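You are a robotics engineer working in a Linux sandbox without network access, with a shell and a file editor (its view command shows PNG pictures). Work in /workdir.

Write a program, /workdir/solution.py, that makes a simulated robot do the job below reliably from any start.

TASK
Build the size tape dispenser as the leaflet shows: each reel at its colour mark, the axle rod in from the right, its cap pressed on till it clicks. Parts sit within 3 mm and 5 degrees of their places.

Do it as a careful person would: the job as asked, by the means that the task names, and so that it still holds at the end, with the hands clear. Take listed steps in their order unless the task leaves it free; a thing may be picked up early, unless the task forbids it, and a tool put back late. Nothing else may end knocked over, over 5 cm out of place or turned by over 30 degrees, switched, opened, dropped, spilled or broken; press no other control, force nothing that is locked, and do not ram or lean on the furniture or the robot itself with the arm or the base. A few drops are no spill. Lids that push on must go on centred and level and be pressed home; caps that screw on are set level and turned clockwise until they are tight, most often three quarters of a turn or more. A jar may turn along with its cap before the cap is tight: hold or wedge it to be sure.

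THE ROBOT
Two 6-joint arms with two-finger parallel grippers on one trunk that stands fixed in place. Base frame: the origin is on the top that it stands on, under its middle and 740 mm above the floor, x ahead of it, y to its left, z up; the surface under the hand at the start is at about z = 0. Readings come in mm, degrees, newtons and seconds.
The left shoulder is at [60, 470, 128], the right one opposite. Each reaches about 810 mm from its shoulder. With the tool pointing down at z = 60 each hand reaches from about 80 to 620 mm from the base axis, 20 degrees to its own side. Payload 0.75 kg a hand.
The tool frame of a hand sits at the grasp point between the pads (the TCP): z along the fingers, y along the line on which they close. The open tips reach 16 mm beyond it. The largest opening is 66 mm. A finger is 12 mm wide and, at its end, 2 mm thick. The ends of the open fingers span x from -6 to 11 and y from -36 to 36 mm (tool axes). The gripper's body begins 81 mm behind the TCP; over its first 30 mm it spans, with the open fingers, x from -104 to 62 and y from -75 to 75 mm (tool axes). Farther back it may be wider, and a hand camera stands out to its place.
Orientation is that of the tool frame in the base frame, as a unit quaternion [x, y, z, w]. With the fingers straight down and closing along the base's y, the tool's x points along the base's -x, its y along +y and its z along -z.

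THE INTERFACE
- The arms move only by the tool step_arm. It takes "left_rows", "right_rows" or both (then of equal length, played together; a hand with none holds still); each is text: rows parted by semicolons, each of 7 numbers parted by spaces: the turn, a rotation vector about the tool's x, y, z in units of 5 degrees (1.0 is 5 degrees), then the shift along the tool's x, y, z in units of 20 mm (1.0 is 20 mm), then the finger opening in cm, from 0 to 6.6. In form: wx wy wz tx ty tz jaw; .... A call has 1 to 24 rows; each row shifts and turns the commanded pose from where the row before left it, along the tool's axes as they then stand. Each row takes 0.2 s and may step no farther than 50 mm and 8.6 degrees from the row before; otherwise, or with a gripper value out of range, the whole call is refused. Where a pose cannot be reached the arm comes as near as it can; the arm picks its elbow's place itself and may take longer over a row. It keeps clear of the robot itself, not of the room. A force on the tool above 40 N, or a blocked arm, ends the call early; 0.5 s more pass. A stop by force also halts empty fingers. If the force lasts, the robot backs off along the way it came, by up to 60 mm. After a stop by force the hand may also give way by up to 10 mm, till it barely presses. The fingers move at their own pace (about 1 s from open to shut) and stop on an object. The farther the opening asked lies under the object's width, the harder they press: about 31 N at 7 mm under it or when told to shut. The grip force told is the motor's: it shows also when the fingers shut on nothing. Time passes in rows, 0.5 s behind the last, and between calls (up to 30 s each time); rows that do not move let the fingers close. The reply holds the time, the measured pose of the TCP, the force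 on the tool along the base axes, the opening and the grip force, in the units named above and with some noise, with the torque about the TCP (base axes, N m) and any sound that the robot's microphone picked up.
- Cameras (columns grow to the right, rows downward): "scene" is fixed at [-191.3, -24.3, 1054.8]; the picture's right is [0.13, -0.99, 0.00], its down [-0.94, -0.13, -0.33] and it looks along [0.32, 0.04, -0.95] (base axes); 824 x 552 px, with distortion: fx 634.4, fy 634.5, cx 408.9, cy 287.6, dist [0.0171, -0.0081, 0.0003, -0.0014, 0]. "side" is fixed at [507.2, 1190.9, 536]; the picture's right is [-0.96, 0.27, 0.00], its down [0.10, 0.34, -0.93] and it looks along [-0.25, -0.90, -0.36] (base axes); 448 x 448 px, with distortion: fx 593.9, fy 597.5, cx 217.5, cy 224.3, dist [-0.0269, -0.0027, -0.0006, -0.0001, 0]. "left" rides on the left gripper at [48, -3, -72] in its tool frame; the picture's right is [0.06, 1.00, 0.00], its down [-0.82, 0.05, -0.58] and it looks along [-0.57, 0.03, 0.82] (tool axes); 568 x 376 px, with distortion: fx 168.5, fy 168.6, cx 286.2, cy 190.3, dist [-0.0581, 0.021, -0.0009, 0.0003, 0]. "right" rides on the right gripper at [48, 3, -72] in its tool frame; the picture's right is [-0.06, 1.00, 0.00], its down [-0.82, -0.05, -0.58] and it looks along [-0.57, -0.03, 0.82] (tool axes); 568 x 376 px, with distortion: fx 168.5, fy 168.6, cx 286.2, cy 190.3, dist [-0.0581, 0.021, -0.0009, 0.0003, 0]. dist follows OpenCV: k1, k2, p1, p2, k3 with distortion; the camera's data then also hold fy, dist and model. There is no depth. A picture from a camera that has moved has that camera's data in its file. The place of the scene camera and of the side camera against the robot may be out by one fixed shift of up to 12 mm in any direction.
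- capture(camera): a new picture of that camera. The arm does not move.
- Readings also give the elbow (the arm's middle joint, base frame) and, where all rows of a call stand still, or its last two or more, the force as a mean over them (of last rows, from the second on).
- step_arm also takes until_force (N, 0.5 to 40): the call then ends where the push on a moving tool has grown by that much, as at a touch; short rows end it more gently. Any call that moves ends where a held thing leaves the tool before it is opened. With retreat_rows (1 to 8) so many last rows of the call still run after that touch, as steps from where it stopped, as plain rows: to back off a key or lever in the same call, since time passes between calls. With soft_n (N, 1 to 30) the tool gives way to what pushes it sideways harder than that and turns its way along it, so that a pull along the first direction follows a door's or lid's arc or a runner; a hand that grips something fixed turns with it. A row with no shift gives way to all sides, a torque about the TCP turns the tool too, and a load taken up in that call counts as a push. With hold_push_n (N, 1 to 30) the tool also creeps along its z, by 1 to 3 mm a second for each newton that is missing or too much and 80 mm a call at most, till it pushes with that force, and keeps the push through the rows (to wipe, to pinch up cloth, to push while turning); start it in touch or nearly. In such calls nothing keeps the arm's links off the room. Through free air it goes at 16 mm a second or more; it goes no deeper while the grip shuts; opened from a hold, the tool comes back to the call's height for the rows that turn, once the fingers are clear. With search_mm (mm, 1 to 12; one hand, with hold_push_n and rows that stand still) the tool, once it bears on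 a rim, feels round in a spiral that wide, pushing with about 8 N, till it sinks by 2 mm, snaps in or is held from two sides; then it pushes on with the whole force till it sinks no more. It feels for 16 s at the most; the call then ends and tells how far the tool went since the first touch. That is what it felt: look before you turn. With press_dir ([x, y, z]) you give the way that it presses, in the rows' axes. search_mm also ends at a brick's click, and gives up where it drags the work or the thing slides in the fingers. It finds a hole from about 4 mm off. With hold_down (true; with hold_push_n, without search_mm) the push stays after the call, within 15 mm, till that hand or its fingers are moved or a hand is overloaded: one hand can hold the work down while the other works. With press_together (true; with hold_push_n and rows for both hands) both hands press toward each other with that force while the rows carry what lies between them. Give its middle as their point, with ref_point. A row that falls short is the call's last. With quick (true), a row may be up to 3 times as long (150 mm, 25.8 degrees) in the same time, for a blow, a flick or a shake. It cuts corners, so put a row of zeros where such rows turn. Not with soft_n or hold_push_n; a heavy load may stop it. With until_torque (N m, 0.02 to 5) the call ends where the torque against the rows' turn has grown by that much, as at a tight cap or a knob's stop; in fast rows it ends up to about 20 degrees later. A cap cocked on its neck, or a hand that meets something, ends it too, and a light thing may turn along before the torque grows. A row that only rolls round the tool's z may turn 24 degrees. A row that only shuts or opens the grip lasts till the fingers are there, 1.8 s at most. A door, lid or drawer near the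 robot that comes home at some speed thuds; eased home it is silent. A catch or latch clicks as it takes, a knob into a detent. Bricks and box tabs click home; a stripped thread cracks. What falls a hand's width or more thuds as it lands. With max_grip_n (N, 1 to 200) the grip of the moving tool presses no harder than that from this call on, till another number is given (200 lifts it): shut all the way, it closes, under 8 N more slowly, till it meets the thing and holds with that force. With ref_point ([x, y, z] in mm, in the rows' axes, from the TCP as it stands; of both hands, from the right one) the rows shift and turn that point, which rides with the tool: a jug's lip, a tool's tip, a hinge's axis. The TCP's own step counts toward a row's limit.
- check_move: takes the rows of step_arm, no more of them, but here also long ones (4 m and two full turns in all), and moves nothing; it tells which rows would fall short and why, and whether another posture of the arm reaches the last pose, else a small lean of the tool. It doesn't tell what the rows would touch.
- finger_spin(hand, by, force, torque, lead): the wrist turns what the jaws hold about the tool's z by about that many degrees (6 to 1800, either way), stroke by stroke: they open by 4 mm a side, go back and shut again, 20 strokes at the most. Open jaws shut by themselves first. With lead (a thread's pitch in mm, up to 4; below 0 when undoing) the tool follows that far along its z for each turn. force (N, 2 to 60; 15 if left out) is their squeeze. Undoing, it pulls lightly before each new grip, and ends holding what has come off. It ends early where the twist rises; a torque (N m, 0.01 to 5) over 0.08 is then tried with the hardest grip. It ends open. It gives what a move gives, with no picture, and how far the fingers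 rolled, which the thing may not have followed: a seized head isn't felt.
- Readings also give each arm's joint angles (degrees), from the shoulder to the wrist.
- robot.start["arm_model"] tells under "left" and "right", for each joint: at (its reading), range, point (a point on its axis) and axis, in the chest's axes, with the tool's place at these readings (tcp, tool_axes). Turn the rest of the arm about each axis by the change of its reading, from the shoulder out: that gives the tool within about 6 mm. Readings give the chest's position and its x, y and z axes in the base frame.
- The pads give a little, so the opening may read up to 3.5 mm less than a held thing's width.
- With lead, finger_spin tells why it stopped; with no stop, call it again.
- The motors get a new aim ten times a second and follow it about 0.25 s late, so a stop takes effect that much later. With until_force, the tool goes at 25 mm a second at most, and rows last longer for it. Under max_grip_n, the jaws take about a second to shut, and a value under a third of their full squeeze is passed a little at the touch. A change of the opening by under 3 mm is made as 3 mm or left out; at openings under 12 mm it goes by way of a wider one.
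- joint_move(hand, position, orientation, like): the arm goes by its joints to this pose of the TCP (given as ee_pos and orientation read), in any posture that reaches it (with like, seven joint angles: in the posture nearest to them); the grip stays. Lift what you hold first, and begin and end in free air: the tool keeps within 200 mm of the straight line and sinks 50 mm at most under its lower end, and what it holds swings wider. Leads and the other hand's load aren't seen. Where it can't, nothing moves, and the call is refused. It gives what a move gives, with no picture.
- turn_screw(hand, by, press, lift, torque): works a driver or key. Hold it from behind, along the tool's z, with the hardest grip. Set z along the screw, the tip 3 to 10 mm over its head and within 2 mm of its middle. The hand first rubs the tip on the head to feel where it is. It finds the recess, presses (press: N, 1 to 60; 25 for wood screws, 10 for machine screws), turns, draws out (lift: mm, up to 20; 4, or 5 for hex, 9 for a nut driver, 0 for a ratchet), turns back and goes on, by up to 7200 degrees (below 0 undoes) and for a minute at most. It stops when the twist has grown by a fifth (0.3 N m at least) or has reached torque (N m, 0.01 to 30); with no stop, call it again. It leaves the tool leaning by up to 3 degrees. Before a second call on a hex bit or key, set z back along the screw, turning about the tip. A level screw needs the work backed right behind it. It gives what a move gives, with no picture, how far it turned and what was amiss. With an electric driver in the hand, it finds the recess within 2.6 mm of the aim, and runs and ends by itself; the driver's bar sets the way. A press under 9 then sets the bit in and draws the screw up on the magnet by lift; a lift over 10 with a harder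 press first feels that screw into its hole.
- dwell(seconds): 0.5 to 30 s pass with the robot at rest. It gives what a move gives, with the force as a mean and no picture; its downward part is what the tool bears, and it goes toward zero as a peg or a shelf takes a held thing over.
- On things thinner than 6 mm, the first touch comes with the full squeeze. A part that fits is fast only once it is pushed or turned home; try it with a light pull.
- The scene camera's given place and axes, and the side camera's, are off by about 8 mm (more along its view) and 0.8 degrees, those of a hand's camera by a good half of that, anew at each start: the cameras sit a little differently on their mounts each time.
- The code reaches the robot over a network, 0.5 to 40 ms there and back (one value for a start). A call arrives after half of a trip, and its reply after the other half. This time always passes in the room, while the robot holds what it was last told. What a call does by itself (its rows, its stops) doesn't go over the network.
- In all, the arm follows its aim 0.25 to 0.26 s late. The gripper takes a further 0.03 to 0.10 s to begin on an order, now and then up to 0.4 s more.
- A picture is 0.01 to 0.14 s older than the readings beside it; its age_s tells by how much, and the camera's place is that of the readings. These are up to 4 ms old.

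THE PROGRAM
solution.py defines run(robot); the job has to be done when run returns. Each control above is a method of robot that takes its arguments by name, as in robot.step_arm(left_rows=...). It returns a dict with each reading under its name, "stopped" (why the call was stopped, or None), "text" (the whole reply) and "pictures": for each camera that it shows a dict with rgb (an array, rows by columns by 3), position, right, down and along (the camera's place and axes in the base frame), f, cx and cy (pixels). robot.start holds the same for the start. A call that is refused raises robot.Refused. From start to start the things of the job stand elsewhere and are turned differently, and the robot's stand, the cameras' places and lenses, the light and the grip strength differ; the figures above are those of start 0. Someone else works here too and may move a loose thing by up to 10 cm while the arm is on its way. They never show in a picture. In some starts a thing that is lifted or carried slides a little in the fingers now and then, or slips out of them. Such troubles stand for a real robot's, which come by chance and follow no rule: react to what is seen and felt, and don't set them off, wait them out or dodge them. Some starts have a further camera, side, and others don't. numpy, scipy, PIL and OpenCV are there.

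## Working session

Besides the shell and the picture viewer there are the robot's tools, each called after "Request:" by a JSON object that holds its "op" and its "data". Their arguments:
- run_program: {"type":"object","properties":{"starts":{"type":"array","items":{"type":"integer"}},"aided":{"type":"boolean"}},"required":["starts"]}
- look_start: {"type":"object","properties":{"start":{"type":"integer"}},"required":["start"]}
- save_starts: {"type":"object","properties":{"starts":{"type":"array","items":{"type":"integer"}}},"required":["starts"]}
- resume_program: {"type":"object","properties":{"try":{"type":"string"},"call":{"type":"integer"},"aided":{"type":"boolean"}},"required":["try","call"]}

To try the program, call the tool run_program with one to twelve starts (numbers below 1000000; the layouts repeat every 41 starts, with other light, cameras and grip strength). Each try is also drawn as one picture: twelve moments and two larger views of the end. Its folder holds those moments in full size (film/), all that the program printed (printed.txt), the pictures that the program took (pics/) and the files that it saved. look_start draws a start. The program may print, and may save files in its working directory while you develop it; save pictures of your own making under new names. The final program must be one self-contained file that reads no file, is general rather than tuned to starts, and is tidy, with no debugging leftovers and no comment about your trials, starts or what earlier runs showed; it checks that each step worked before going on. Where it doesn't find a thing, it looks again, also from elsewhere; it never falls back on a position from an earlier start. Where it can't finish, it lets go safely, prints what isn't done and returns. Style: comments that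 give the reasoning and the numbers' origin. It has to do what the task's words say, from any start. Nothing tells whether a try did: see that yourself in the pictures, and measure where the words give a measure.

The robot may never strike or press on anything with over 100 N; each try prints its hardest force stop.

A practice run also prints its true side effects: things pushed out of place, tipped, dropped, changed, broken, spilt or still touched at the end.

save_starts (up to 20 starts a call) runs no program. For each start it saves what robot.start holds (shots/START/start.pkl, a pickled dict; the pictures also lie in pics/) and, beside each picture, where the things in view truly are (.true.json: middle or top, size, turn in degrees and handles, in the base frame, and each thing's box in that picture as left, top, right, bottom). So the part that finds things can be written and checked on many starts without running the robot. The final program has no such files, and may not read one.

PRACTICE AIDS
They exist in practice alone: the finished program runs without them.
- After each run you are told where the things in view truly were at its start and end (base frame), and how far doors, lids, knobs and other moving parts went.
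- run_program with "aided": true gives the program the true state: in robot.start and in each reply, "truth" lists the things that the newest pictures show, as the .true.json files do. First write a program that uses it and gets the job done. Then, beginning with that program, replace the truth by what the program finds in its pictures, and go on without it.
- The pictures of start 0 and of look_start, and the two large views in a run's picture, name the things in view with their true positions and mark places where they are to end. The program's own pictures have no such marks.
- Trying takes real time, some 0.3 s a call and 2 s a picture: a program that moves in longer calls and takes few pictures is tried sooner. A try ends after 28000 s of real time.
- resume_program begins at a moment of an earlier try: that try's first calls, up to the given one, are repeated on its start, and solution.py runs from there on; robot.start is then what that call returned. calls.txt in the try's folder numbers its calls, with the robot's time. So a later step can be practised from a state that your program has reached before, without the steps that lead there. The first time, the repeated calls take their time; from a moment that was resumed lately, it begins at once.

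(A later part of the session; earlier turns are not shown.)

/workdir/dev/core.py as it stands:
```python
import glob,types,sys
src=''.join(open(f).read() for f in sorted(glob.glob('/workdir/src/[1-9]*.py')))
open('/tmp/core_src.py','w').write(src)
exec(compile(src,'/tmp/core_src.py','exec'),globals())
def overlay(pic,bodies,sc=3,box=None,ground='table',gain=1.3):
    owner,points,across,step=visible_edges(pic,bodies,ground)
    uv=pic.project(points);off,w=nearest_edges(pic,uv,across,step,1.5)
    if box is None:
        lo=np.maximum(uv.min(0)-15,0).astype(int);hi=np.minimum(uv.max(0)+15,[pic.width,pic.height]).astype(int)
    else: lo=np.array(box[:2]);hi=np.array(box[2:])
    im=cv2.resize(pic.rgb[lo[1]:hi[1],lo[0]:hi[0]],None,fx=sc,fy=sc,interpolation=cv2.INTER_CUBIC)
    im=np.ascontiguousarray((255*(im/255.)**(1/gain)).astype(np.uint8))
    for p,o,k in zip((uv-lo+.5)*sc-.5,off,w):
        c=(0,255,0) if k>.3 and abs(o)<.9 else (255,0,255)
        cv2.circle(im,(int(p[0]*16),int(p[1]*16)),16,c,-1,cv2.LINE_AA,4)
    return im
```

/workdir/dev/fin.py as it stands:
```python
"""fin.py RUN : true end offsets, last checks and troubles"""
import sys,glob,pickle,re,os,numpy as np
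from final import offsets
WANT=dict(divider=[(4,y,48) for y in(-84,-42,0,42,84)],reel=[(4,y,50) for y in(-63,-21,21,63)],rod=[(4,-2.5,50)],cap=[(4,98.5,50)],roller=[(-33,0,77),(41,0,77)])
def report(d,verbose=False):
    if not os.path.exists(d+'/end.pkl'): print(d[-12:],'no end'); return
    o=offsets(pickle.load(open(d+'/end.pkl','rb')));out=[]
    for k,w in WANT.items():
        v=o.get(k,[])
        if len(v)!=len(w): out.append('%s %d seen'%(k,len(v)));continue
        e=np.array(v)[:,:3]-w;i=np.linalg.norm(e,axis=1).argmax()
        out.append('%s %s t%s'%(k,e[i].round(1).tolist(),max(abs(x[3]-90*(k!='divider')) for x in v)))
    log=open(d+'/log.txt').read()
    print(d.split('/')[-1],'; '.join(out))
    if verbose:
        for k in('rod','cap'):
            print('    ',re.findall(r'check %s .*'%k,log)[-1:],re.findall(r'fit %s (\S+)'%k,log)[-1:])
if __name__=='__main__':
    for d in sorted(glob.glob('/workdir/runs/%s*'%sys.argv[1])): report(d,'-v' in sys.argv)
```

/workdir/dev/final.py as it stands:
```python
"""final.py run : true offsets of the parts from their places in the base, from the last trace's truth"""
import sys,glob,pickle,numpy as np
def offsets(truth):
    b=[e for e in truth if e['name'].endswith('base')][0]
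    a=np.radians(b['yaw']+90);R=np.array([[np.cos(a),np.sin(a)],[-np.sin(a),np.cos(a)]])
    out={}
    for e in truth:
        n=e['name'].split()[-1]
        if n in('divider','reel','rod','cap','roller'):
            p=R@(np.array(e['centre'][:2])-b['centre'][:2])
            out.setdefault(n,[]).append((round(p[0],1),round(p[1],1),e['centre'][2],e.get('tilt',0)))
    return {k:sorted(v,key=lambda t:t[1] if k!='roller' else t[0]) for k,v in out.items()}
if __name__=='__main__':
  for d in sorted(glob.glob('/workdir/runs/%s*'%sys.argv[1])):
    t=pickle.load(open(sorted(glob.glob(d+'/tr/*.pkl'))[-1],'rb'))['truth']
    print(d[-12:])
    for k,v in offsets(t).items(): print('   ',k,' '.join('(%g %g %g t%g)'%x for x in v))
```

Request:
{"op": "run_program", "data": {"starts": [41,44,45,46,47,48,49,51,52,53,54,55], "aided": true}}

```text
start 41: the program ran to its end; ended at 1033 s after 689 calls; force stops 0; side effects: none; picture: runs/029_start41/film.png
truly, at the start (base frame, mm): tape dispenser base middle [282.0, 63.0, 14.0], turned -87.0 degrees; plywood divider middle [277.0, 414.0, 43.0], turned -90.0 degrees; plywood divider middle [277.0, 372.0, 43.0], turned -90.0 degrees; plywood divider middle [277.0, 330.0, 43.0], turned -90.0 degrees; plywood divider middle [277.0, 288.0, 43.0], turned -90.0 degrees; plywood divider middle [277.0, 246.0, 43.0], turned -90.0 degrees; size tape reel middle [309.0, -230.0, 20.0], turned -90.0 degrees; size tape reel middle [159.0, -124.0, 16.0], turned -130.0 degrees; size tape reel middle [279.0, -142.0, 20.0], turned 60.0 degrees; size tape reel middle [63.0, -132.0, 12.0], turned 30.0 degrees; axle rod middle [297.0, -365.0, 26.0], turned -90.0 degrees; guide roller middle [297.0, -289.0, 26.0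], turned -90.0 degrees; guide roller middle [297.0, -327.0, 26.0], turned -90.0 degrees; end cap middle [395.0, -174.0, 18.0], turned -56.0 degrees; tape dispenser leaflet middle [555.0, 52.0, 133.0], turned -89.0 degrees; reel board middle [297.0, -250.0, 13.0], turned -90.0 degrees
truly, at the end (base frame, mm): tape dispenser base middle [282.0, 63.0, 14.0], turned -87.0 degrees; plywood divider middle [282.0, 148.0, 48.0], turned -87.0 degrees; plywood divider middle [284.0, 105.0, 48.0], turned -87.0 degrees; plywood divider middle [286.0, 63.0, 48.0], turned -87.0 degrees; plywood divider middle [288.0, 22.0, 48.0], turned -87.0 degrees; plywood divider middle [290.0, -20.0, 48.0], turned -87.0 degrees; size tape reel middle [282.0, 126.0, 49.0], turned 3.0 degrees; size tape reel middle [285.0, 84.0, 49.0], turned 3.0 degrees; size tape reel middle [289.0, 44.0, 50.0], turned -177.0 degrees; size tape reel middle [290.0, 0.0, 50.0], turned -177.0 degrees; axle rod middle [286.0, 62.0, 49.0], turned 3.0 degrees; guide roller middle [323.0, 66.0, 77.0], turned -177.0 degrees; guide roller middle [249.0, 61.0, 77.0], turned -177.0 degrees; end cap middle [281.0, 163.0, 49.0], turned -177.0 degrees; hemmed pair of shorts middle [281.0, -526.0, 32.0], its own corners (two of the hem, then the upper outer ends) [[267.0, -507.0, 1.0], [269.0, -589.0, 1.0], [333.0, -585.0, 3.0], [334.0, -465.0, 2.0]], the middle of its top edge [344.0, -523.0, 2.0], 16% lying open; teal t-shirt middle [330.0, 634.0, 32.0], its own corners (two of the hem, then the upper outer ends) [[251.0, 630.0, 1.0], [323.0, 638.0, 1.0], [379.0, 536.0, 1.0], [275.0, 711.0, 1.0]], the middle of its top edge [414.0, 612.0, 5.0], 20% lying open
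The dispenser is built. 687 1032.2

start 44: the program ran to its end; ended at 991 s after 666 calls; force stops 0; side effects: none; picture: runs/029_start44/film.png
truly, at the start (base frame, mm): tape dispenser base middle [337.0, 0.0, 14.0], turned -90.0 degrees; plywood divider middle [327.0, 364.0, 43.0], turned -90.0 degrees; plywood divider middle [327.0, 322.0, 43.0], turned -90.0 degrees; plywood divider middle [327.0, 280.0, 43.0], turned -90.0 degrees; plywood divider middle [327.0, 238.0, 43.0], turned -90.0 degrees; plywood divider middle [327.0, 196.0, 43.0], turned -90.0 degrees; size tape reel middle [359.0, -280.0, 20.0], turned -90.0 degrees; size tape reel middle [292.0, -162.0, 20.0], turned 56.0 degrees; size tape reel middle [399.0, -186.0, 20.0], turned -173.0 degrees; size tape reel middle [275.0, -280.0, 20.0], turned 30.0 degrees; axle rod middle [347.0, -415.0, 26.0], turned -90.0 degrees; guide roller middle [347.0, -339.0, 26.0], turned -90.0 degrees; guide roller middle [347.0, -377.0, 26.0], turned -90.0 degrees; end cap middle [545.0, -251.0, 10.0], turned -94.0 degrees; reel board middle [347.0, -300.0, 13.0], turned -90.0 degrees; tape dispenser leaflet middle [581.0, 9.0, 133.0], turned -88.0 degrees
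truly, at the end (base frame, mm): tape dispenser base middle [337.0, 0.0, 14.0], turned -90.0 degrees; plywood divider middle [341.0, 84.0, 48.0], turned -90.0 degrees; plywood divider middle [341.0, 42.0, 48.0], turned -90.0 degrees; plywood divider middle [341.0, 0.0, 48.0], turned -90.0 degrees; plywood divider middle [342.0, -42.0, 48.0], turned -90.0 degrees; plywood divider middle [341.0, -84.0, 48.0], turned -90.0 degrees; size tape reel middle [342.0, 63.0, 49.0], turned 0.0 degrees; size tape reel middle [342.0, 21.0, 50.0], turned 180.0 degrees; size tape reel middle [177.0, -227.0, 28.0], turned 179.0 degrees; size tape reel middle [275.0, -280.0, 20.0], turned 30.0 degrees; axle rod middle [347.0, -415.0, 26.0], turned -90.0 degrees; guide roller middle [347.0, -339.0, 26.0], turned -90.0 degrees; guide roller middle [347.0, -377.0, 26.0], turned -90.0 degrees; end cap middle [545.0, -251.0, 10.0], turned -94.0 degrees; hemmed pair of shorts middle [331.0, -576.0, 32.0], its own corners (two of the hem, then the upper outer ends) [[317.0, -557.0, 1.0], [319.0, -640.0, 1.0], [383.0, -636.0, 3.0], [384.0, -515.0, 2.0]], the middle of its top edge [394.0, -573.0, 2.0], 16% lying open; teal t-shirt middle [380.0, 584.0, 32.0], its own corners (two of the hem, then the upper outer ends) [[301.0, 580.0, 1.0], [373.0, 588.0, 1.0], [429.0, 486.0, 1.0], [325.0, 661.0, 1.0]], the middle of its top edge [464.0, 562.0, 5.0], 20% lying open
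[410] TROUBLE the right arm was stopped: stopped in row 3 (right hand): the held thing left the tool; the commanded pose is now the measured one
[441] TROUBLE the green reel is not where it was
[501] TROUBLE the green reel is nowhere to be seen
[542] TROUBLE the green reel is not where it was
[602] TROUBLE the green reel is nowhere to be seen
[661] TROUBLE the green reel is nowhere to be seen
Giving up: the green reel is nowhere to be seen.
Not seen in place: green reel, blue reel, rod, cap, roller, roller. 664 989.9

start 45: the program ran to its end; ended at 1759 s after 1014 calls; force stops 0; side effects: none; picture: runs/029_start45/film.png
truly, at the start (base frame, mm): tape dispenser base middle [337.0, 50.0, 14.0], turned -90.0 degrees; plywood divider middle [328.0, 408.0, 43.0], turned -93.0 degrees; plywood divider middle [326.0, 366.0, 43.0], turned -93.0 degrees; plywood divider middle [324.0, 324.0, 43.0], turned -93.0 degrees; plywood divider middle [322.0, 282.0, 43.0], turned -93.0 degrees; plywood divider middle [320.0, 241.0, 43.0], turned -93.0 degrees; size tape reel middle [348.0, -227.0, 20.0], turned -94.0 degrees; size tape reel middle [270.0, -140.0, 20.0], turned -54.0 degrees; size tape reel middle [424.0, -122.0, 20.0], turned 55.0 degrees; size tape reel middle [264.0, -221.0, 20.0], turned 26.0 degrees; axle rod middle [327.0, -361.0, 26.0], turned -94.0 degrees; guide roller middle [332.0, -286.0, 26.0], turned -94.0 degrees; guide roller middle [329.0, -324.0, 26.0], turned -94.0 degrees; end cap middle [558.0, -209.0, 10.0], turned 29.0 degrees; reel board middle [335.0, -246.0, 13.0], turned -94.0 degrees; tape dispenser leaflet middle [596.0, 52.0, 133.0], turned -90.0 degrees
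truly, at the end (base frame, mm): tape dispenser base middle [264.0, 77.0, 14.0], turned -88.0 degrees; plywood divider middle [264.0, 161.0, 48.0], turned -88.0 degrees; plywood divider middle [266.0, 119.0, 48.0], turned -88.0 degrees; plywood divider middle [268.0, 77.0, 48.0], turned -88.0 degrees; plywood divider middle [270.0, 35.0, 48.0], turned -88.0 degrees; plywood divider middle [271.0, -7.0, 48.0], turned -88.0 degrees; size tape reel middle [267.0, 140.0, 50.0], turned -177.0 degrees; size tape reel middle [267.0, 96.0, 49.0], turned -178.0 degrees; size tape reel middle [270.0, 56.0, 50.0], turned -178.0 degrees; size tape reel middle [270.0, 13.0, 49.0], turned -178.0 degrees; axle rod middle [268.0, 75.0, 49.0], turned 2.0 degrees; guide roller middle [305.0, 78.0, 77.0], turned -178.0 degrees; guide roller middle [230.0, 76.0, 77.0], turned -178.0 degrees; end cap middle [263.0, 176.0, 49.0], turned 2.0 degrees; hemmed pair of shorts middle [331.0, -526.0, 32.0], its own corners (two of the hem, then the upper outer ends) [[317.0, -507.0, 1.0], [319.0, -589.0, 1.0], [383.0, -585.0, 3.0], [384.0, -465.0, 2.0]], the middle of its top edge [394.0, -523.0, 2.0], 16% lying open; teal t-shirt middle [380.0, 635.0, 32.0], its own corners (two of the hem, then the upper outer ends) [[301.0, 630.0, 1.0], [373.0, 638.0, 1.0], [429.0, 536.0, 1.0], [325.0, 711.0, 1.0]], the middle of its top edge [464.0, 612.0, 5.0], 20% lying open
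[19] TROUBLE the views of the base do not agree, as if it had been moved
[577] TROUBLE the rod does not sit right
[621] TROUBLE the base is not where it was
[667] TROUBLE the base is not where it was
[724] TROUBLE the rod is blocked 131 mm in
[768] TROUBLE the rod is not seen in the dividers
[815] TROUBLE the base is not where it was
Not seen in place: rod. 1012 1757.8

start 46: the program ran to its end; ended at 1127 s after 773 calls; force stops 0; side effects: none; picture: runs/029_start46/film.png
truly, at the start (base frame, mm): tape dispenser base middle [328.0, 25.0, 14.0], turned -86.0 degrees; plywood divider middle [346.0, 367.0, 43.0], turned -101.0 degrees; plywood divider middle [338.0, 326.0, 43.0], turned -101.0 degrees; plywood divider middle [329.0, 285.0, 43.0], turned -101.0 degrees; plywood divider middle [321.0, 244.0, 43.0], turned -101.0 degrees; plywood divider middle [313.0, 203.0, 43.0], turned -101.0 degrees; size tape reel middle [359.0, -280.0, 20.0], turned -90.0 degrees; size tape reel middle [275.0, -198.0, 20.0], turned -50.0 degrees; size tape reel middle [359.0, -198.0, 20.0], turned -10.0 degrees; size tape reel middle [110.0, -212.0, 12.0], turned -175.0 degrees; axle rod middle [347.0, -415.0, 26.0], turned -90.0 degrees; guide roller middle [347.0, -339.0, 26.0], turned -90.0 degrees; guide roller middle [347.0, -377.0, 26.0], turned -90.0 degrees; end cap middle [421.0, -303.0, 18.0], turned 122.0 degrees; reel board middle [347.0, -300.0, 13.0], turned -90.0 degrees; tape dispenser leaflet middle [596.0, 13.0, 133.0], turned -91.0 degrees
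truly, at the end (base frame, mm): tape dispenser base middle [328.0, 27.0, 14.0], turned -85.0 degrees; plywood divider middle [326.0, 110.0, 48.0], turned -85.0 degrees; plywood divider middle [329.0, 69.0, 48.0], turned -85.0 degrees; plywood divider middle [332.0, 27.0, 48.0], turned -85.0 degrees; plywood divider middle [336.0, -15.0, 48.0], turned -85.0 degrees; plywood divider middle [339.0, -57.0, 48.0], turned -85.0 degrees; size tape reel middle [328.0, 89.0, 50.0], turned 5.0 degrees; size tape reel middle [331.0, 48.0, 50.0], turned 4.0 degrees; size tape reel middle [334.0, 6.0, 50.0], turned 5.0 degrees; size tape reel middle [337.0, -34.0, 49.0], turned -175.0 degrees; axle rod middle [333.0, 25.0, 49.0], turned 5.0 degrees; guide roller middle [369.0, 32.0, 77.0], turned 5.0 degrees; guide roller middle [296.0, 22.0, 77.0], turned 5.0 degrees; end cap middle [325.0, 126.0, 49.0], turned -175.0 degrees; hemmed pair of shorts middle [332.0, -576.0, 32.0], its own corners (two of the hem, then the upper outer ends) [[317.0, -557.0, 1.0], [319.0, -639.0, 1.0], [383.0, -635.0, 3.0], [384.0, -515.0, 2.0]], the middle of its top edge [394.0, -573.0, 2.0], 16% lying open; teal t-shirt middle [380.0, 585.0, 32.0], its own corners (two of the hem, then the upper outer ends) [[301.0, 580.0, 1.0], [373.0, 588.0, 1.0], [429.0, 486.0, 1.0], [325.0, 661.0, 1.0]], the middle of its top edge [464.0, 562.0, 5.0], 20% lying open
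[480] TROUBLE the blue reel does not sit right
The dispenser is built. 771 1126.2

start 47: the program ran to its end; ended at 1325 s after 879 calls; force stops 0; side effects: none; picture: runs/029_start47/film.png
truly, at the start (base frame, mm): tape dispenser base middle [278.0, -61.0, 14.0], turned -96.0 degrees; plywood divider middle [277.0, 314.0, 43.0], turned -90.0 degrees; plywood divider middle [277.0, 272.0, 43.0], turned -90.0 degrees; plywood divider middle [277.0, 230.0, 43.0], turned -90.0 degrees; plywood divider middle [277.0, 188.0, 43.0], turned -90.0 degrees; plywood divider middle [277.0, 146.0, 43.0], turned -90.0 degrees; size tape reel middle [309.0, -330.0, 20.0], turned -90.0 degrees; size tape reel middle [225.0, -248.0, 20.0], turned -50.0 degrees; size tape reel middle [384.0, -247.0, 20.0], turned 105.0 degrees; size tape reel middle [225.0, -330.0, 20.0], turned 30.0 degrees; axle rod middle [297.0, -465.0, 26.0], turned -90.0 degrees; guide roller middle [297.0, -389.0, 26.0], turned -90.0 degrees; guide roller middle [297.0, -427.0, 26.0], turned -90.0 degrees; end cap middle [483.0, -411.0, 10.0], turned 53.0 degrees; reel board middle [297.0, -350.0, 13.0], turned -90.0 degrees; tape dispenser leaflet middle [556.0, -73.0, 133.0], turned -95.0 degrees
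truly, at the end (base frame, mm): tape dispenser base middle [278.0, -61.0, 14.0], turned -96.0 degrees; plywood divider middle [291.0, 23.0, 48.0], turned -96.0 degrees; plywood divider middle [286.0, -19.0, 48.0], turned -96.0 degrees; plywood divider middle [282.0, -61.0, 48.0], turned -96.0 degrees; plywood divider middle [277.0, -103.0, 48.0], turned -96.0 degrees; plywood divider middle [273.0, -145.0, 48.0], turned -96.0 degrees; size tape reel middle [289.0, 1.0, 50.0], turned 174.0 degrees; size tape reel middle [284.0, -40.0, 49.0], turned -6.0 degrees; size tape reel middle [279.0, -83.0, 49.0], turned 174.0 degrees; size tape reel middle [275.0, -125.0, 49.0], turned 174.0 degrees; axle rod middle [282.0, -64.0, 49.0], turned -6.0 degrees; guide roller middle [319.0, -64.0, 77.0], turned 174.0 degrees; guide roller middle [245.0, -55.0, 77.0], turned 174.0 degrees; end cap middle [293.0, 37.0, 49.0], turned -6.0 degrees; teal t-shirt middle [330.0, 534.0, 32.0], its own corners (two of the hem, then the upper outer ends) [[251.0, 530.0, 1.0], [323.0, 538.0, 1.0], [379.0, 436.0, 1.0], [275.0, 611.0, 1.0]], the middle of its top edge [414.0, 512.0, 5.0], 20% lying open; hemmed pair of shorts middle [282.0, -626.0, 32.0], its own corners (two of the hem, then the upper outer ends) [[267.0, -607.0, 1.0], [269.0, -689.0, 1.0], [333.0, -685.0, 3.0], [334.0, -565.0, 2.0]], the middle of its top edge [344.0, -623.0, 2.0], 16% lying open
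[432] TROUBLE the green reel does not sit right
[610] TROUBLE the rod does not sit right
[804] TROUBLE the roller does not sit right
The dispenser is built. 877 1323.6

start 48: the program ran to its end; ended at 1701 s after 1064 calls; force stops 0; side effects: none; picture: runs/029_start48/film.png
truly, at the start (base frame, mm): tape dispenser base middle [281.0, -43.0, 14.0], turned -78.0 degrees; plywood divider middle [296.0, 317.0, 43.0], turned -102.0 degrees; plywood divider middle [287.0, 276.0, 43.0], turned -102.0 degrees; plywood divider middle [279.0, 235.0, 43.0], turned -102.0 degrees; plywood divider middle [270.0, 194.0, 43.0], turned -102.0 degrees; plywood divider middle [261.0, 153.0, 43.0], turned -102.0 degrees; size tape reel middle [309.0, -330.0, 20.0], turned -90.0 degrees; size tape reel middle [184.0, -210.0, 18.0], turned -2.0 degrees; size tape reel middle [309.0, -248.0, 20.0], turned -10.0 degrees; size tape reel middle [225.0, -330.0, 20.0], turned 30.0 degrees; axle rod middle [297.0, -465.0, 26.0], turned -90.0 degrees; guide roller middle [297.0, -389.0, 26.0], turned -90.0 degrees; guide roller middle [297.0, -427.0, 26.0], turned -90.0 degrees; end cap middle [439.0, -305.0, 10.0], turned -119.0 degrees; teal t-shirt middle [330.0, 534.0, 32.0], its own corners (two of the hem, then the upper outer ends) [[251.0, 530.0, 1.0], [323.0, 538.0, 1.0], [379.0, 436.0, 1.0], [275.0, 611.0, 1.0]], the middle of its top edge [414.0, 512.0, 5.0], 20% lying open; reel board middle [297.0, -350.0, 13.0], turned -90.0 degrees
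truly, at the end (base frame, mm): tape dispenser base middle [281.0, -43.0, 14.0], turned -78.0 degrees; plywood divider middle [268.0, 39.0, 48.0], turned -78.0 degrees; plywood divider middle [276.0, -1.0, 48.0], turned -78.0 degrees; plywood divider middle [284.0, -42.0, 48.0], turned -78.0 degrees; plywood divider middle [293.0, -83.0, 48.0], turned -78.0 degrees; plywood divider middle [302.0, -125.0, 48.0], turned -78.0 degrees; size tape reel middle [271.0, 18.0, 49.0], turned 12.0 degrees; size tape reel middle [280.0, -23.0, 50.0], turned -168.0 degrees; size tape reel middle [289.0, -63.0, 49.0], turned 12.0 degrees; size tape reel middle [299.0, -103.0, 50.0], turned -168.0 degrees; axle rod middle [285.0, -45.0, 49.0], turned 12.0 degrees; guide roller middle [297.0, -389.0, 26.0], turned -90.0 degrees; guide roller middle [297.0, -427.0, 26.0], turned -90.0 degrees; end cap middle [439.0, -305.0, 10.0], turned -119.0 degrees; teal t-shirt middle [330.0, 534.0, 32.0], its own corners (two of the hem, then the upper outer ends) [[251.0, 530.0, 1.0], [323.0, 538.0, 1.0], [379.0, 436.0, 1.0], [275.0, 611.0, 1.0]], the middle of its top edge [414.0, 512.0, 5.0], 20% lying open; hemmed pair of shorts middle [281.0, -626.0, 32.0], its own corners (two of the hem, then the upper outer ends) [[267.0, -607.0, 1.0], [269.0, -690.0, 1.0], [333.0, -686.0, 3.0], [334.0, -565.0, 2.0]], the middle of its top edge [344.0, -623.0, 2.0], 16% lying open
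[617] TROUBLE the rod does not sit right
[659] TROUBLE the rod is not seen in the dividers
[704] TROUBLE the rod is not seen in the dividers
[749] TROUBLE the rod is not seen in the dividers
[811] TROUBLE the cap is not where it was
[867] TROUBLE there is no room to grasp the cap
[920] TROUBLE there is no room to grasp the cap
[973] TROUBLE there is no room to grasp the cap
[1007] TROUBLE there is no room to grasp the cap
[1060] TROUBLE there is no room to grasp the cap
Giving up: there is no room to grasp the cap.
Not seen in place: cap, roller, roller. 1062 1699.8

start 49: the program ran to its end; ended at 1284 s after 886 calls; force stops 0; side effects: none; picture: runs/029_start49/film.png
truly, at the start (base frame, mm): tape dispenser base middle [287.0, 50.0, 14.0], turned -90.0 degrees; plywood divider middle [277.0, 414.0, 43.0], turned -90.0 degrees; plywood divider middle [277.0, 372.0, 43.0], turned -90.0 degrees; plywood divider middle [277.0, 330.0, 43.0], turned -90.0 degrees; plywood divider middle [277.0, 288.0, 43.0], turned -90.0 degrees; plywood divider middle [277.0, 246.0, 43.0], turned -90.0 degrees; size tape reel middle [309.0, -230.0, 20.0], turned -90.0 degrees; size tape reel middle [217.0, -123.0, 20.0], turned 15.0 degrees; size tape reel middle [339.0, -113.0, 20.0], turned -89.0 degrees; size tape reel middle [225.0, -230.0, 20.0], turned 30.0 degrees; axle rod middle [297.0, -365.0, 26.0], turned -90.0 degrees; guide roller middle [297.0, -289.0, 26.0], turned -90.0 degrees; guide roller middle [297.0, -327.0, 26.0], turned -90.0 degrees; end cap middle [463.0, -168.0, 10.0], turned 150.0 degrees; tape dispenser leaflet middle [542.0, 80.0, 133.0], turned -86.0 degrees; reel board middle [297.0, -250.0, 13.0], turned -90.0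 degrees
truly, at the end (base frame, mm): tape dispenser base middle [287.0, 51.0, 14.0], turned -90.0 degrees; plywood divider middle [292.0, 133.0, 48.0], turned -90.0 degrees; plywood divider middle [292.0, 93.0, 48.0], turned -90.0 degrees; plywood divider middle [292.0, 51.0, 48.0], turned -90.0 degrees; plywood divider middle [292.0, 9.0, 48.0], turned -90.0 degrees; plywood divider middle [291.0, -33.0, 48.0], turned -90.0 degrees; size tape reel middle [293.0, 112.0, 50.0], turned -180.0 degrees; size tape reel middle [290.0, 72.0, 50.0], turned 0.0 degrees; size tape reel middle [291.0, 29.0, 50.0], turned 180.0 degrees; size tape reel middle [291.0, -12.0, 49.0], turned -180.0 degrees; axle rod middle [292.0, 48.0, 49.0], turned 0.0 degrees; guide roller middle [329.0, 50.0, 77.0], turned 180.0 degrees; guide roller middle [254.0, 53.0, 77.0], turned -180.0 degrees; end cap middle [292.0, 150.0, 49.0], turned 180.0 degrees; hemmed pair of shorts middle [281.0, -526.0, 32.0], its own corners (two of the hem, then the upper outer ends) [[267.0, -507.0, 1.0], [269.0, -589.0, 1.0], [333.0, -585.0, 3.0], [334.0, -465.0, 2.0]], the middle of its top edge [344.0, -523.0, 2.0], 16% lying open; teal t-shirt middle [330.0, 634.0, 32.0], its own corners (two of the hem, then the upper outer ends) [[251.0, 630.0, 1.0], [323.0, 638.0, 1.0], [379.0, 536.0, 1.0], [275.0, 711.0, 1.0]], the middle of its top edge [414.0, 612.0, 5.0], 20% lying open
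[236] TROUBLE the divider does not sit right
[288] TROUBLE the divider does not sit right
[489] TROUBLE the yellow reel does not sit right
The dispenser is built. 884 1282.5

start 51: the program ran to its end; ended at 1565 s after 1018 calls; force stops 0; side effects: none; picture: runs/029_start51/film.png
truly, at the start (base frame, mm): tape dispenser base middle [336.0, 19.0, 14.0], turned -99.0 degrees; plywood divider middle [324.0, 369.0, 43.0], turned -92.0 degrees; plywood divider middle [322.0, 327.0, 43.0], turned -92.0 degrees; plywood divider middle [320.0, 285.0, 43.0], turned -92.0 degrees; plywood divider middle [319.0, 243.0, 43.0], turned -92.0 degrees; plywood divider middle [317.0, 201.0, 43.0], turned -92.0 degrees; size tape reel middle [363.0, -275.0, 20.0], turned -90.0 degrees; size tape reel middle [149.0, -201.0, 12.0], turned -9.0 degrees; size tape reel middle [363.0, -193.0, 20.0], turned -10.0 degrees; size tape reel middle [277.0, -219.0, 20.0], turned -123.0 degrees; axle rod middle [351.0, -411.0, 26.0], turned -90.0 degrees; guide roller middle [351.0, -335.0, 26.0], turned -90.0 degrees; guide roller middle [351.0, -373.0, 26.0], turned -90.0 degrees; end cap middle [458.0, -287.0, 18.0], turned -88.0 degrees; tape dispenser leaflet middle [593.0, 11.0, 133.0], turned -90.0 degrees; reel board middle [351.0, -295.0, 13.0], turned -90.0 degrees
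truly, at the end (base frame, mm): tape dispenser base middle [336.0, 20.0, 14.0], turned -98.0 degrees; plywood divider middle [352.0, 103.0, 48.0], turned -98.0 degrees; plywood divider middle [346.0, 61.0, 48.0], turned -98.0 degrees; plywood divider middle [340.0, 20.0, 48.0], turned -99.0 degrees; plywood divider middle [334.0, -22.0, 48.0], turned -98.0 degrees; plywood divider middle [328.0, -63.0, 48.0], turned -98.0 degrees; size tape reel middle [350.0, 83.0, 50.0], turned -8.0 degrees; size tape reel middle [343.0, 41.0, 50.0], turned -8.0 degrees; size tape reel middle [337.0, -2.0, 49.0], turned -9.0 degrees; size tape reel middle [332.0, -43.0, 49.0], turned 172.0 degrees; axle rod middle [340.0, 17.0, 49.0], turned -8.0 degrees; guide roller middle [376.0, 12.0, 77.0], turned -9.0 degrees; guide roller middle [304.0, 26.0, 77.0], turned -9.0 degrees; end cap middle [354.0, 118.0, 49.0], turned 172.0 degrees; hemmed pair of shorts middle [332.0, -576.0, 32.0], its own corners (two of the hem, then the upper outer ends) [[317.0, -557.0, 1.0], [319.0, -639.0, 1.0], [383.0, -635.0, 3.0], [384.0, -515.0, 2.0]], the middle of its top edge [394.0, -573.0, 2.0], 16% lying open; teal t-shirt middle [380.0, 585.0, 32.0], its own corners (two of the hem, then the upper outer ends) [[301.0, 580.0, 1.0], [373.0, 588.0, 1.0], [429.0, 486.0, 1.0], [325.0, 661.0, 1.0]], the middle of its top edge [464.0, 562.0, 5.0], 20% lying open
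[119] TROUBLE the divider does not sit right
[754] TROUBLE the roller does not sit right
[828] TROUBLE the roller does not sit right
[937] TROUBLE the roller does not sit right
The dispenser is built. 1016 1564.0

start 52: the program ran to its end; ended at 2712 s after 1677 calls; force stops 0; side effects: hemmed shorts was pushed out of place; tr cap is still touched; picture: runs/029_start52/film.png
truly, at the start (base frame, mm): tape dispenser base middle [337.0, 4.0, 14.0], turned -90.0 degrees; plywood divider middle [360.0, 353.0, 43.0], turned -110.0 degrees; plywood divider middle [346.0, 314.0, 43.0], turned -110.0 degrees; plywood divider middle [332.0, 274.0, 43.0], turned -110.0 degrees; plywood divider middle [318.0, 235.0, 43.0], turned -110.0 degrees; plywood divider middle [303.0, 195.0, 43.0], turned -110.0 degrees; size tape reel middle [359.0, -280.0, 20.0], turned -90.0 degrees; size tape reel middle [275.0, -198.0, 20.0], turned -50.0 degrees; size tape reel middle [359.0, -198.0, 20.0], turned -10.0 degrees; size tape reel middle [275.0, -280.0, 20.0], turned 30.0 degrees; axle rod middle [347.0, -415.0, 26.0], turned -90.0 degrees; guide roller middle [347.0, -339.0, 26.0], turned -90.0 degrees; guide roller middle [347.0, -377.0, 26.0], turned -90.0 degrees; end cap middle [520.0, -268.0, 10.0], turned 69.0 degrees; tape dispenser leaflet middle [577.0, 26.0, 133.0], turned -89.0 degrees; divider holder middle [332.0, 274.0, 10.0], turned -110.0 degrees
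truly, at the end (base frame, mm): tape dispenser base middle [383.0, -196.0, 14.0], turned -106.0 degrees; plywood divider middle [411.0, -116.0, 48.0], turned -106.0 degrees; plywood divider middle [399.0, -157.0, 48.0], turned -106.0 degrees; plywood divider middle [378.0, -200.0, 62.0], turned -106.0 degrees; plywood divider middle [370.0, -238.0, 55.0], turned -106.0 degrees; plywood divider middle [364.0, -277.0, 48.0], turned -106.0 degrees; size tape reel middle [403.0, -139.0, 49.0], turned -16.0 degrees; size tape reel middle [393.0, -172.0, 50.0], turned -17.0 degrees; size tape reel middle [373.0, -219.0, 55.0], turned -29.0 degrees; size tape reel middle [369.0, -254.0, 50.0], turned 165.0 degrees; axle rod middle [361.0, -292.0, 46.0], turned -168.0 degrees; guide roller middle [321.0, -479.0, 26.0], turned -106.0 degrees; guide roller middle [310.0, -515.0, 26.0], turned -106.0 degrees; end cap middle [415.0, -65.0, 50.0], turned -16.0 degrees; tape dispenser leaflet middle [577.0, 26.0, 133.0], turned -89.0 degrees; reel board middle [331.0, -441.0, 13.0], turned -106.0 degrees
[385] TROUBLE the left arm was stopped: stopped in row 2 (left hand): the held thing left the tool; the commanded pose is now the measured one
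[421] TROUBLE the red reel is not where it was
[706] TROUBLE the rod is not seen in the dividers
[751] TROUBLE the rod is not seen in the dividers
[796] TROUBLE the rod is not seen in the dividers
[841] TROUBLE the rod is not seen in the dividers
[886] TROUBLE the rod is not seen in the dividers
[931] TROUBLE the rod is not seen in the dividers
[1162] TROUBLE the base is not where it was
[1216] TROUBLE the base is not where it was
[1250] TROUBLE the base is not where it was
[1396] TROUBLE the base is not where it was
[1551] TROUBLE the base is not where it was
[1670] TROUBLE the base is not where it was
Giving up: the base is not where it was.
The left hand could not be put away: there is no free place for the cap.
Not seen in place: divider, divider, divider, divider, divider, red reel, yellow reel, green reel, blue reel, rod, cap, roller, roller. 1675 2711.3

start 53: the program ran to its end; ended at 2553 s after 1181 calls; force stops 0; side effects: none; picture: runs/029_start53/film.png
truly, at the start (base frame, mm): tape dispenser base middle [334.0, 6.0, 14.0], turned -77.0 degrees; plywood divider middle [327.0, 364.0, 43.0], turned -90.0 degrees; plywood divider middle [327.0, 322.0, 43.0], turned -90.0 degrees; plywood divider middle [327.0, 280.0, 43.0], turned -90.0 degrees; plywood divider middle [327.0, 238.0, 43.0], turned -90.0 degrees; plywood divider middle [327.0, 196.0, 43.0], turned -90.0 degrees; size tape reel middle [346.0, -283.0, 20.0], turned -86.0 degrees; size tape reel middle [251.0, -184.0, 20.0], turned -10.0 degrees; size tape reel middle [328.0, -182.0, 20.0], turned 95.0 degrees; size tape reel middle [263.0, -289.0, 20.0], turned 34.0 degrees; axle rod middle [343.0, -419.0, 26.0], turned -86.0 degrees; guide roller middle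 [338.0, -343.0, 26.0], turned -86.0 degrees; guide roller middle [341.0, -381.0, 26.0], turned -86.0 degrees; end cap middle [436.0, -225.0, 18.0], turned 161.0 degrees; tape dispenser leaflet middle [601.0, -15.0, 133.0], turned -96.0 degrees; reel board middle [336.0, -304.0, 13.0], turned -86.0 degrees
truly, at the end (base frame, mm): tape dispenser base middle [343.0, -16.0, 14.0], turned -78.0 degrees; plywood divider middle [329.0, 68.0, 48.0], turned -78.0 degrees; plywood divider middle [338.0, 26.0, 48.0], turned -78.0 degrees; plywood divider middle [362.0, -30.0, 64.0], turned -79.0 degrees; plywood divider middle [363.0, -61.0, 57.0], turned -78.0 degrees; plywood divider middle [364.0, -97.0, 48.0], turned -78.0 degrees; size tape reel middle [334.0, 42.0, 49.0], turned -168.0 degrees; size tape reel middle [362.0, -14.0, 63.0], turned 167.0 degrees; size tape reel middle [364.0, -44.0, 56.0], turned 11.0 degrees; size tape reel middle [360.0, -77.0, 51.0], turned -175.0 degrees; axle rod middle [364.0, -103.0, 48.0], turned 17.0 degrees; guide roller middle [338.0, -343.0, 26.0], turned -86.0 degrees; guide roller middle [341.0, -381.0, 26.0], turned -86.0 degrees; end cap middle [218.0, 220.0, 11.0], turned -154.0 degrees; hemmed pair of shorts middle [332.0, -576.0, 32.0], its own corners (two of the hem, then the upper outer ends) [[317.0, -557.0, 1.0], [319.0, -639.0, 1.0], [383.0, -635.0, 3.0], [384.0, -515.0, 2.0]], the middle of its top edge [394.0, -573.0, 2.0], 16% lying open; teal t-shirt middle [380.0, 585.0, 32.0], its own corners (two of the hem, then the upper outer ends) [[301.0, 580.0, 1.0], [373.0, 588.0, 1.0], [429.0, 486.0, 1.0], [325.0, 661.0, 1.0]], the middle of its top edge [464.0, 562.0, 5.0], 20% lying open
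[573] TROUBLE the rod is not seen in the dividers
[618] TROUBLE the rod is not seen in the dividers
[663] TROUBLE the rod is not seen in the dividers
[708] TROUBLE the rod is not seen in the dividers
[753] TROUBLE the rod is not seen in the dividers
[798] TROUBLE the rod is not seen in the dividers
[920] TROUBLE the base is not where it was
[995] TROUBLE the base is not where it was
[1041] TROUBLE the base is nowhere to be seen
[1082] TROUBLE the base is nowhere to be seen
[1123] TROUBLE the base is nowhere to be seen
[1164] TROUBLE the base is nowhere to be seen
Giving up: the base is nowhere to be seen.
Not seen in place: divider, divider, divider, divider, divider, red reel, yellow reel, green reel, blue reel, rod, cap, roller, roller. 1179 2552.0

start 54: the program ran to its end; ended at 2060 s after 1478 calls; force stops 0; side effects: none; picture: runs/029_start54/film.png
truly, at the start (base frame, mm): tape dispenser base middle [337.0, 0.0, 14.0], turned -90.0 degrees; plywood divider middle [327.0, 364.0, 43.0], turned -90.0 degrees; plywood divider middle [327.0, 322.0, 43.0], turned -90.0 degrees; plywood divider middle [327.0, 280.0, 43.0], turned -90.0 degrees; plywood divider middle [327.0, 238.0, 43.0], turned -90.0 degrees; plywood divider middle [327.0, 196.0, 43.0], turned -90.0 degrees; size tape reel middle [371.0, -286.0, 20.0], turned -90.0 degrees; size tape reel middle [67.0, -192.0, 12.0], turned 101.0 degrees; size tape reel middle [345.0, -205.0, 20.0], turned -42.0 degrees; size tape reel middle [147.0, -195.0, 12.0], turned -85.0 degrees; axle rod middle [360.0, -421.0, 26.0], turned -90.0 degrees; guide roller middle [359.0, -345.0, 26.0], turned -90.0 degrees; guide roller middle [360.0, -383.0, 26.0], turned -90.0 degrees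; end cap middle [430.0, -264.0, 18.0], turned 43.0 degrees; tape dispenser leaflet middle [590.0, -10.0, 133.0], turned -91.0 degrees; divider holder middle [327.0, 280.0, 10.0], turned -90.0 degrees
truly, at the end (base frame, mm): tape dispenser base middle [396.0, -43.0, 14.0], turned -90.0 degrees; plywood divider middle [400.0, 41.0, 48.0], turned -89.0 degrees; plywood divider middle [400.0, -1.0, 48.0], turned -90.0 degrees; plywood divider middle [401.0, -43.0, 48.0], turned -90.0 degrees; plywood divider middle [401.0, -85.0, 48.0], turned -90.0 degrees; plywood divider middle [401.0, -127.0, 48.0], turned -90.0 degrees; size tape reel middle [401.0, 21.0, 50.0], turned 0.0 degrees; size tape reel middle [401.0, -21.0, 50.0], turned -180.0 degrees; size tape reel middle [401.0, -63.0, 49.0], turned 0.0 degrees; size tape reel middle [402.0, -106.0, 50.0], turned -180.0 degrees; axle rod middle [401.0, -46.0, 49.0], turned 0.0 degrees; guide roller middle [438.0, -42.0, 77.0], turned -180.0 degrees; guide roller middle [363.0, -45.0, 77.0], turned -179.0 degrees; end cap middle [400.0, 56.0, 49.0], turned 0.0 degrees; hemmed pair of shorts middle [331.0, -576.0, 32.0], its own corners (two of the hem, then the upper outer ends) [[317.0, -557.0, 1.0], [319.0, -640.0, 1.0], [383.0, -636.0, 3.0], [384.0, -515.0, 2.0]], the middle of its top edge [394.0, -573.0, 2.0], 16% lying open; teal t-shirt middle [380.0, 584.0, 32.0], its own corners (two of the hem, then the upper outer ends) [[301.0, 580.0, 1.0], [373.0, 588.0, 1.0], [429.0, 486.0, 1.0], [325.0, 661.0, 1.0]], the middle of its top edge [464.0, 562.0, 5.0], 20% lying open
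[19] TROUBLE the views of the base do not agree, as if it had been moved
[222] TROUBLE the divider does not enter its slot
[309] TROUBLE the divider does not enter its slot
[417] TROUBLE the divider does not enter its slot
[507] TROUBLE the divider does not enter its slot
[1119] TROUBLE the rod is blocked 84 mm in
[1198] TROUBLE a divider sits askew on the rod
[1211] TROUBLE a divider sits askew on the rod
[1224] TROUBLE a divider sits askew on the rod
[1237] TROUBLE a divider sits askew on the rod
[1250] TROUBLE a divider sits askew on the rod
[1263] TROUBLE a divider sits askew on the rod
[1276] TROUBLE a divider sits askew on the rod
Not seen in place: divider. 1476 2058.9

start 55: the program ran to its end; ended at 1624 s after 1058 calls; force stops 0; side effects: none; picture: runs/029_start55/film.png
truly, at the start (base frame, mm): tape dispenser base middle [337.0, 0.0, 14.0], turned -90.0 degrees; plywood divider middle [323.0, 367.0, 43.0], turned -90.0 degrees; plywood divider middle [323.0, 325.0, 43.0], turned -90.0 degrees; plywood divider middle [323.0, 283.0, 43.0], turned -90.0 degrees; plywood divider middle [323.0, 241.0, 43.0], turned -90.0 degrees; plywood divider middle [323.0, 199.0, 43.0], turned -90.0 degrees; size tape reel middle [359.0, -280.0, 20.0], turned -90.0 degrees; size tape reel middle [205.0, -106.0, 12.0], turned -99.0 degrees; size tape reel middle [400.0, -168.0, 20.0], turned -113.0 degrees; size tape reel middle [86.0, -169.0, 12.0], turned -30.0 degrees; axle rod middle [347.0, -415.0, 26.0], turned -90.0 degrees; guide roller middle [347.0, -339.0, 26.0], turned -90.0 degrees; guide roller middle [347.0, -377.0, 26.0], turned -90.0 degrees; end cap middle [425.0, -282.0, 18.0], turned 2.0 degrees; reel board middle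 [347.0, -300.0, 13.0], turned -90.0 degrees; tape dispenser leaflet middle [605.0, -16.0, 133.0], turned -86.0 degrees
truly, at the end (base frame, mm): tape dispenser base middle [337.0, 0.0, 14.0], turned -90.0 degrees; plywood divider middle [340.0, 83.0, 48.0], turned -90.0 degrees; plywood divider middle [340.0, 42.0, 48.0], turned -90.0 degrees; plywood divider middle [341.0, 0.0, 48.0], turned -90.0 degrees; plywood divider middle [341.0, -42.0, 48.0], turned -90.0 degrees; plywood divider middle [341.0, -84.0, 48.0], turned -90.0 degrees; size tape reel middle [342.0, 63.0, 49.0], turned 0.0 degrees; size tape reel middle [341.0, 22.0, 49.0], turned 0.0 degrees; size tape reel middle [342.0, -21.0, 49.0], turned 180.0 degrees; size tape reel middle [342.0, -63.0, 50.0], turned -180.0 degrees; axle rod middle [340.0, -3.0, 49.0], turned 0.0 degrees; guide roller middle [377.0, -2.0, 77.0], turned 0.0 degrees; guide roller middle [304.0, -3.0, 77.0], turned 0.0 degrees; end cap middle [340.0, 99.0, 49.0], turned -180.0 degrees; hemmed pair of shorts middle [332.0, -576.0, 32.0], its own corners (two of the hem, then the upper outer ends) [[317.0, -557.0, 1.0], [319.0, -639.0, 1.0], [383.0, -635.0, 3.0], [384.0, -515.0, 2.0]], the middle of its top edge [394.0, -573.0, 2.0], 16% lying open; teal t-shirt middle [380.0, 585.0, 32.0], its own corners (two of the hem, then the upper outer ends) [[301.0, 580.0, 1.0], [373.0, 588.0, 1.0], [429.0, 486.0, 1.0], [325.0, 661.0, 1.0]], the middle of its top edge [464.0, 562.0, 5.0], 20% lying open
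[539] TROUBLE the rod is not seen in the dividers
[584] TROUBLE the rod is not seen in the dividers
[629] TROUBLE the rod is not seen in the dividers
[838] TROUBLE the roller does not sit right
[948] TROUBLE the roller does not sit right
The dispenser is built. 1056 1622.9
```

```bash
cd /workdir/dev; cat tv.py; python fin.py 029; for s in 45 47 48 52 53 55; do echo == $s; grep -B1 'fit rod' ../runs/029_start$s/log.txt | grep -v '^--' | tail -n +5 | head -8 | cut -c1-150; done
```

```text
"""tv.py run n [n...] : overlay of traces"""
from core import *
import core
from common import mont,save,glob,pickle
def loadtr(run,n):
    d=pickle.load(open(glob.glob('/workdir/runs/%s*/tr/%03d.pkl'%(run,n))[0],'rb'))
    pics=[]
    for p in d['pics']:
        q=Picture.__new__(Picture);q.__dict__.update(p)
        q.rgb=cv2.imdecode(p['png'],1);q.blind=np.unpackbits(p['blind'])[:q.height*q.width].reshape(q.height,q.width)>0
        q.features=cv2.GaussianBlur(q.rgb.astype(np.float32)@OPPONENT.T,(0,0),0.6);q._tints=None;pics.append(q)
    bodies=[]
    for b in d['bodies']:
        if isinstance(b['shape'],str): s=eval(b['shape'],core.__dict__)
        else: s=Shape();s.__dict__.update(b['shape'])
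        B=Body(s,b['T'],b['sigma'],None,b['used']);B.name=b['shape'] if isinstance(b['shape'],str) else '?';B.seen,B.match=b['seen'],b['match'];bodies.append(B)
    for b,B in zip(d['bodies'],bodies):
        if b['on']: B.on=(pics if b['on'][0]=='p' else bodies)[b['on'][1]]
    return pics,bodies,d
if __name__=='__main__':
    args=sys.argv[1:];raw='-r' in args;full='-f' in args;args=[a for a in args if a[0]!='-']
    ims=[];lab=[]
    for a in args:
        if not a.isdigit() or a is args[0]: run=a;continue
        pics,bodies,d=loadtr(run,int(a))
        for p in pics:
            im=overlay(p,bodies,3,(0,0,p.width,p.height) if full else None)
            if raw: im=(255*(p.rgb/255.)**(1/1.3)).astype(np.uint8)
            f=min(900/im.shape[1],640/im.shape[0]);ims.append(cv2.resize(im,None,fx=f,fy=f,interpolation=cv2.INTER_AREA if f<1 else cv2.INTER_CUBIC));lab.append(a+' '+d['tag'])
    mont(ims,2 if len(ims)>1 else 1,'a.png',lab=lab)
029_start41 divider [0.4, 0.9, 0.0] t0; reel [2.0, 1.7, 0.0] t0; rod [-0.1, 1.3, -1.0] t0; cap [0.2, 1.4, -1.0] t0; roller [0.1, 0.9, 0.0] t0
029_start44 divider [1.0, 0.0, 0.0] t0; reel [-164.0, -206.0, -22.0] t90; rod [6.0, -412.5, -24.0] t0; cap [204.0, -349.5, -40.0] t90; roller [-31.0, -377.0, -51.0] t0
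029_start45 divider [-1.1, -0.1, 0.0] t0; reel [-0.3, -2.1, -1.0] t0; rod [-0.1, 0.4, -1.0] t0; cap [-1.5, 0.5, -1.0] t0; roller [-1.0, 0.2, 0.0] t0
029_start46 divider [1.2, -1.1, 0.0] t1; reel [1.4, -1.2, 0.0] t0; rod [0.8, 0.1, -1.0] t0; cap [1.6, 0.4, -1.0] t0; roller [0.7, -2.2, 0.0] t0
029_start47 divider [0.1, 0.9, 0.0] t1; reel [-0.7, -0.8, -1.0] t0; rod [0.3, -0.1, -1.0] t0; cap [0.7, 0.5, -1.0] t0; roller [-0.4, 2.5, 0.0] t0
029_start48 divider [0.3, -1.1, 0.0] t2; reel [-1.1, -1.3, -1.0] t0; rod [-0.5, -0.3, -1.0] t0; cap [96.1, -387.6, -40.0] t90; roller [-31.2, -378.9, -51.0] t0
029_start49 divider [1.0, -2.0, 0.0] t2; reel [2.0, -2.0, 0.0] t0; rod [1.0, -0.5, -1.0] t0; cap [1.0, 0.5, -1.0] t0; roller [0.0, 2.0, 0.0] t0
029_start51 divider [-0.4, 0.7, 0.0] t0; reel [1.1, 1.3, 0.0] t0; rod [0.4, 0.1, -1.0] t0; cap [0.2, 1.1, -1.0] t0; roller [-0.3, -2.4, 0.0] t0
029_start52 divider [-7.7, -5.2, 14.0] t14; reel [-7.3, -3.9, 5.0] t12; rod [1.3, -95.8, -4.0] t12; cap [-9.3, 36.2, 0.0] t0; roller [50.8, -326.8, -51.0] t0
029_start53 divider [11.7, -17.6, 16.0] t14; reel [15.0, -23.0, 13.0] t14; rod [-1.5, -87.0, -2.0] t14; cap [-77.2, 158.3, -39.0] t3; roller [-44.8, -356.6, -51.0] t0
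029_start54 divider [1.0, 0.0, 0.0] t0; reel [2.0, 0.0, 0.0] t0; rod [1.0, -0.5, -1.0] t0; cap [0.0, 0.5, -1.0] t0; roller [0.0, -2.0, 0.0] t0
029_start55 divider [-1.0, -1.0, 0.0] t3; reel [1.0, 0.0, -1.0] t0; rod [-1.0, -0.5, -1.0] t0; cap [-1.0, 0.5, -1.0] t0; roller [0.0, -3.0, 0.0] t0
== 45
[556 797s]   #111 base+rod BAS116/75 DIV2/0 DIV3/0 DIV3/100 ROD20/70
[556 797s] fit rod 0.70 [-0.05 -2.48 -0.29  0.14 -0.   -0.01]
[577 828s] wider rod [ 1.31  1.07 -3.53  0.51  0.    0.73]
[577 828s] fit rod 0.61 [ 1.36 -0.37 -3.57  0.52  0.    0.75]
[613 901s]   #128 rod ROD63/52
[613 901s] fit rod 0.51 [-0.19 -1.12 -0.15  0.02  0.   -0.04]
[659 1036s]   #155 rod ROD70/40
[659 1036s] fit rod 0.39 [ 0.06 -2.01  0.02 -0.02  0.    0.01]
== 47
[590 834s]   #118 base+rod BAS109/73 DIV1/0 ROD16/75
[590 834s] fit rod 0.75 [ 0.01 -1.33 -0.12  0.06  0.    0.  ]
[610 865s]   #124 rod ROD55/56
[610 865s] fit rod 0.40 [ 0.12 -1.29  0.    0.   -0.    0.02]
[644 930s]   #134 base+rod BAS86/67 DIV140/76 DIV103/85 DIV114/77 DIV64/81 DIV30/96 red6/0 yel85/89 gre108/87 blu128/85 ROD49/67
[644 930s] fit rod 0.67 [-0.15  1.44 -0.09  0.02  0.   -0.02]
[838 1243s]   #168 base+rod BAS76/76 DIV110/74 DIV88/76 DIV89/73 DIV48/66 DIV19/73 red5/0 yel71/81 gre88/90 blu104/80 ROD45/60 ROL143/71 ROL120/56
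[838 1243s] fit rod 0.60 [-0.29  0.07 -0.15  0.04 -0.   -0.05]
== 48
[597 808s]   #117 base+rod BAS102/72 DIV2/100 DIV3/33 ROD25/88
[597 808s] fit rod 0.88 [-0.02 -4.25 -0.57  0.26  0.   -0.  ]
[617 838s] wider rod [ 0.71  0.83 -4.36  0.86  0.    0.23]
[617 838s] fit rod 0.81 [ 0.61 -3.47 -4.51  0.9   0.    0.23]
[651 901s]   #133 base+rod BAS54/55 DIV140/85 DIV97/95 DIV92/96 DIV55/100 DIV23/100 yel34/94 gre108/98 blu155/94 ROD49/87
[651 901s] fit rod 0.88 [ 0.08 -0.23 -0.02  0.    0.    0.01]
[659 920s]   #136 rod ROD34/38
[659 920s] fit rod 0.00 [ 0.   -1.23 -0.12  0.05  0.    0.  ]
== 52
[706 992s]   #139 rod 
[706 992s] fit rod 0.30 [-0.   -2.93 -0.3   0.13 -0.   -0.  ]
[743 1060s]   #150 rod ROD133/49
[743 1060s] fit rod 0.23 [-0.44  1.23 -0.18  0.03  0.   -0.08]
[751 1078s]   #153 rod 
[751 1078s] fit rod 0.00 [ 0.  0.  0. -0.  0.  0.]
[788 1146s]   #164 rod ROD132/46
[788 1146s] fit rod 0.23 [-0.54  1.28 -0.22  0.04  0.   -0.1 ]
== 53
[573 803s]   #107 rod 
[573 803s] fit rod 0.38 [ 0.01 -4.22 -0.44  0.2   0.    0.  ]
[610 874s]   #118 rod ROD141/48
[610 874s] fit rod 0.30 [ 0.03 -1.83 -0.05 -0.02 -0.    0.01]
[618 894s]   #121 rod 
[618 894s] fit rod 0.00 [ 0. -0. -0.  0.  0.  0.]
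[655 964s]   #132 rod ROD134/54
[655 964s] fit rod 0.30 [ 0.04 -1.82 -0.03 -0.01 -0.   -0.01]
== 55
[539 742s]   #102 rod 
[539 742s] fit rod 0.00 [ 0.  0. -0.  0. -0. -0.]
[576 809s]   #113 rod ROD136/35
[576 809s] fit rod 0.23 [ 0.31 -0.32  0.11 -0.01 -0.    0.05]
[584 826s]   #116 rod 
[584 826s] fit rod 0.00 [ 0. -0. -0.  0.  0.  0.]
[621 894s]   #127 rod ROD132/35
[621 894s] fit rod 0.23 [ 0.27 -0.21  0.1  -0.01 -0.    0.03]
```

```bash
cd /workdir/dev; python tv.py 029_start53 106 117 029_start55 101 029_start48 135 -f
```

```text
(no output)
```

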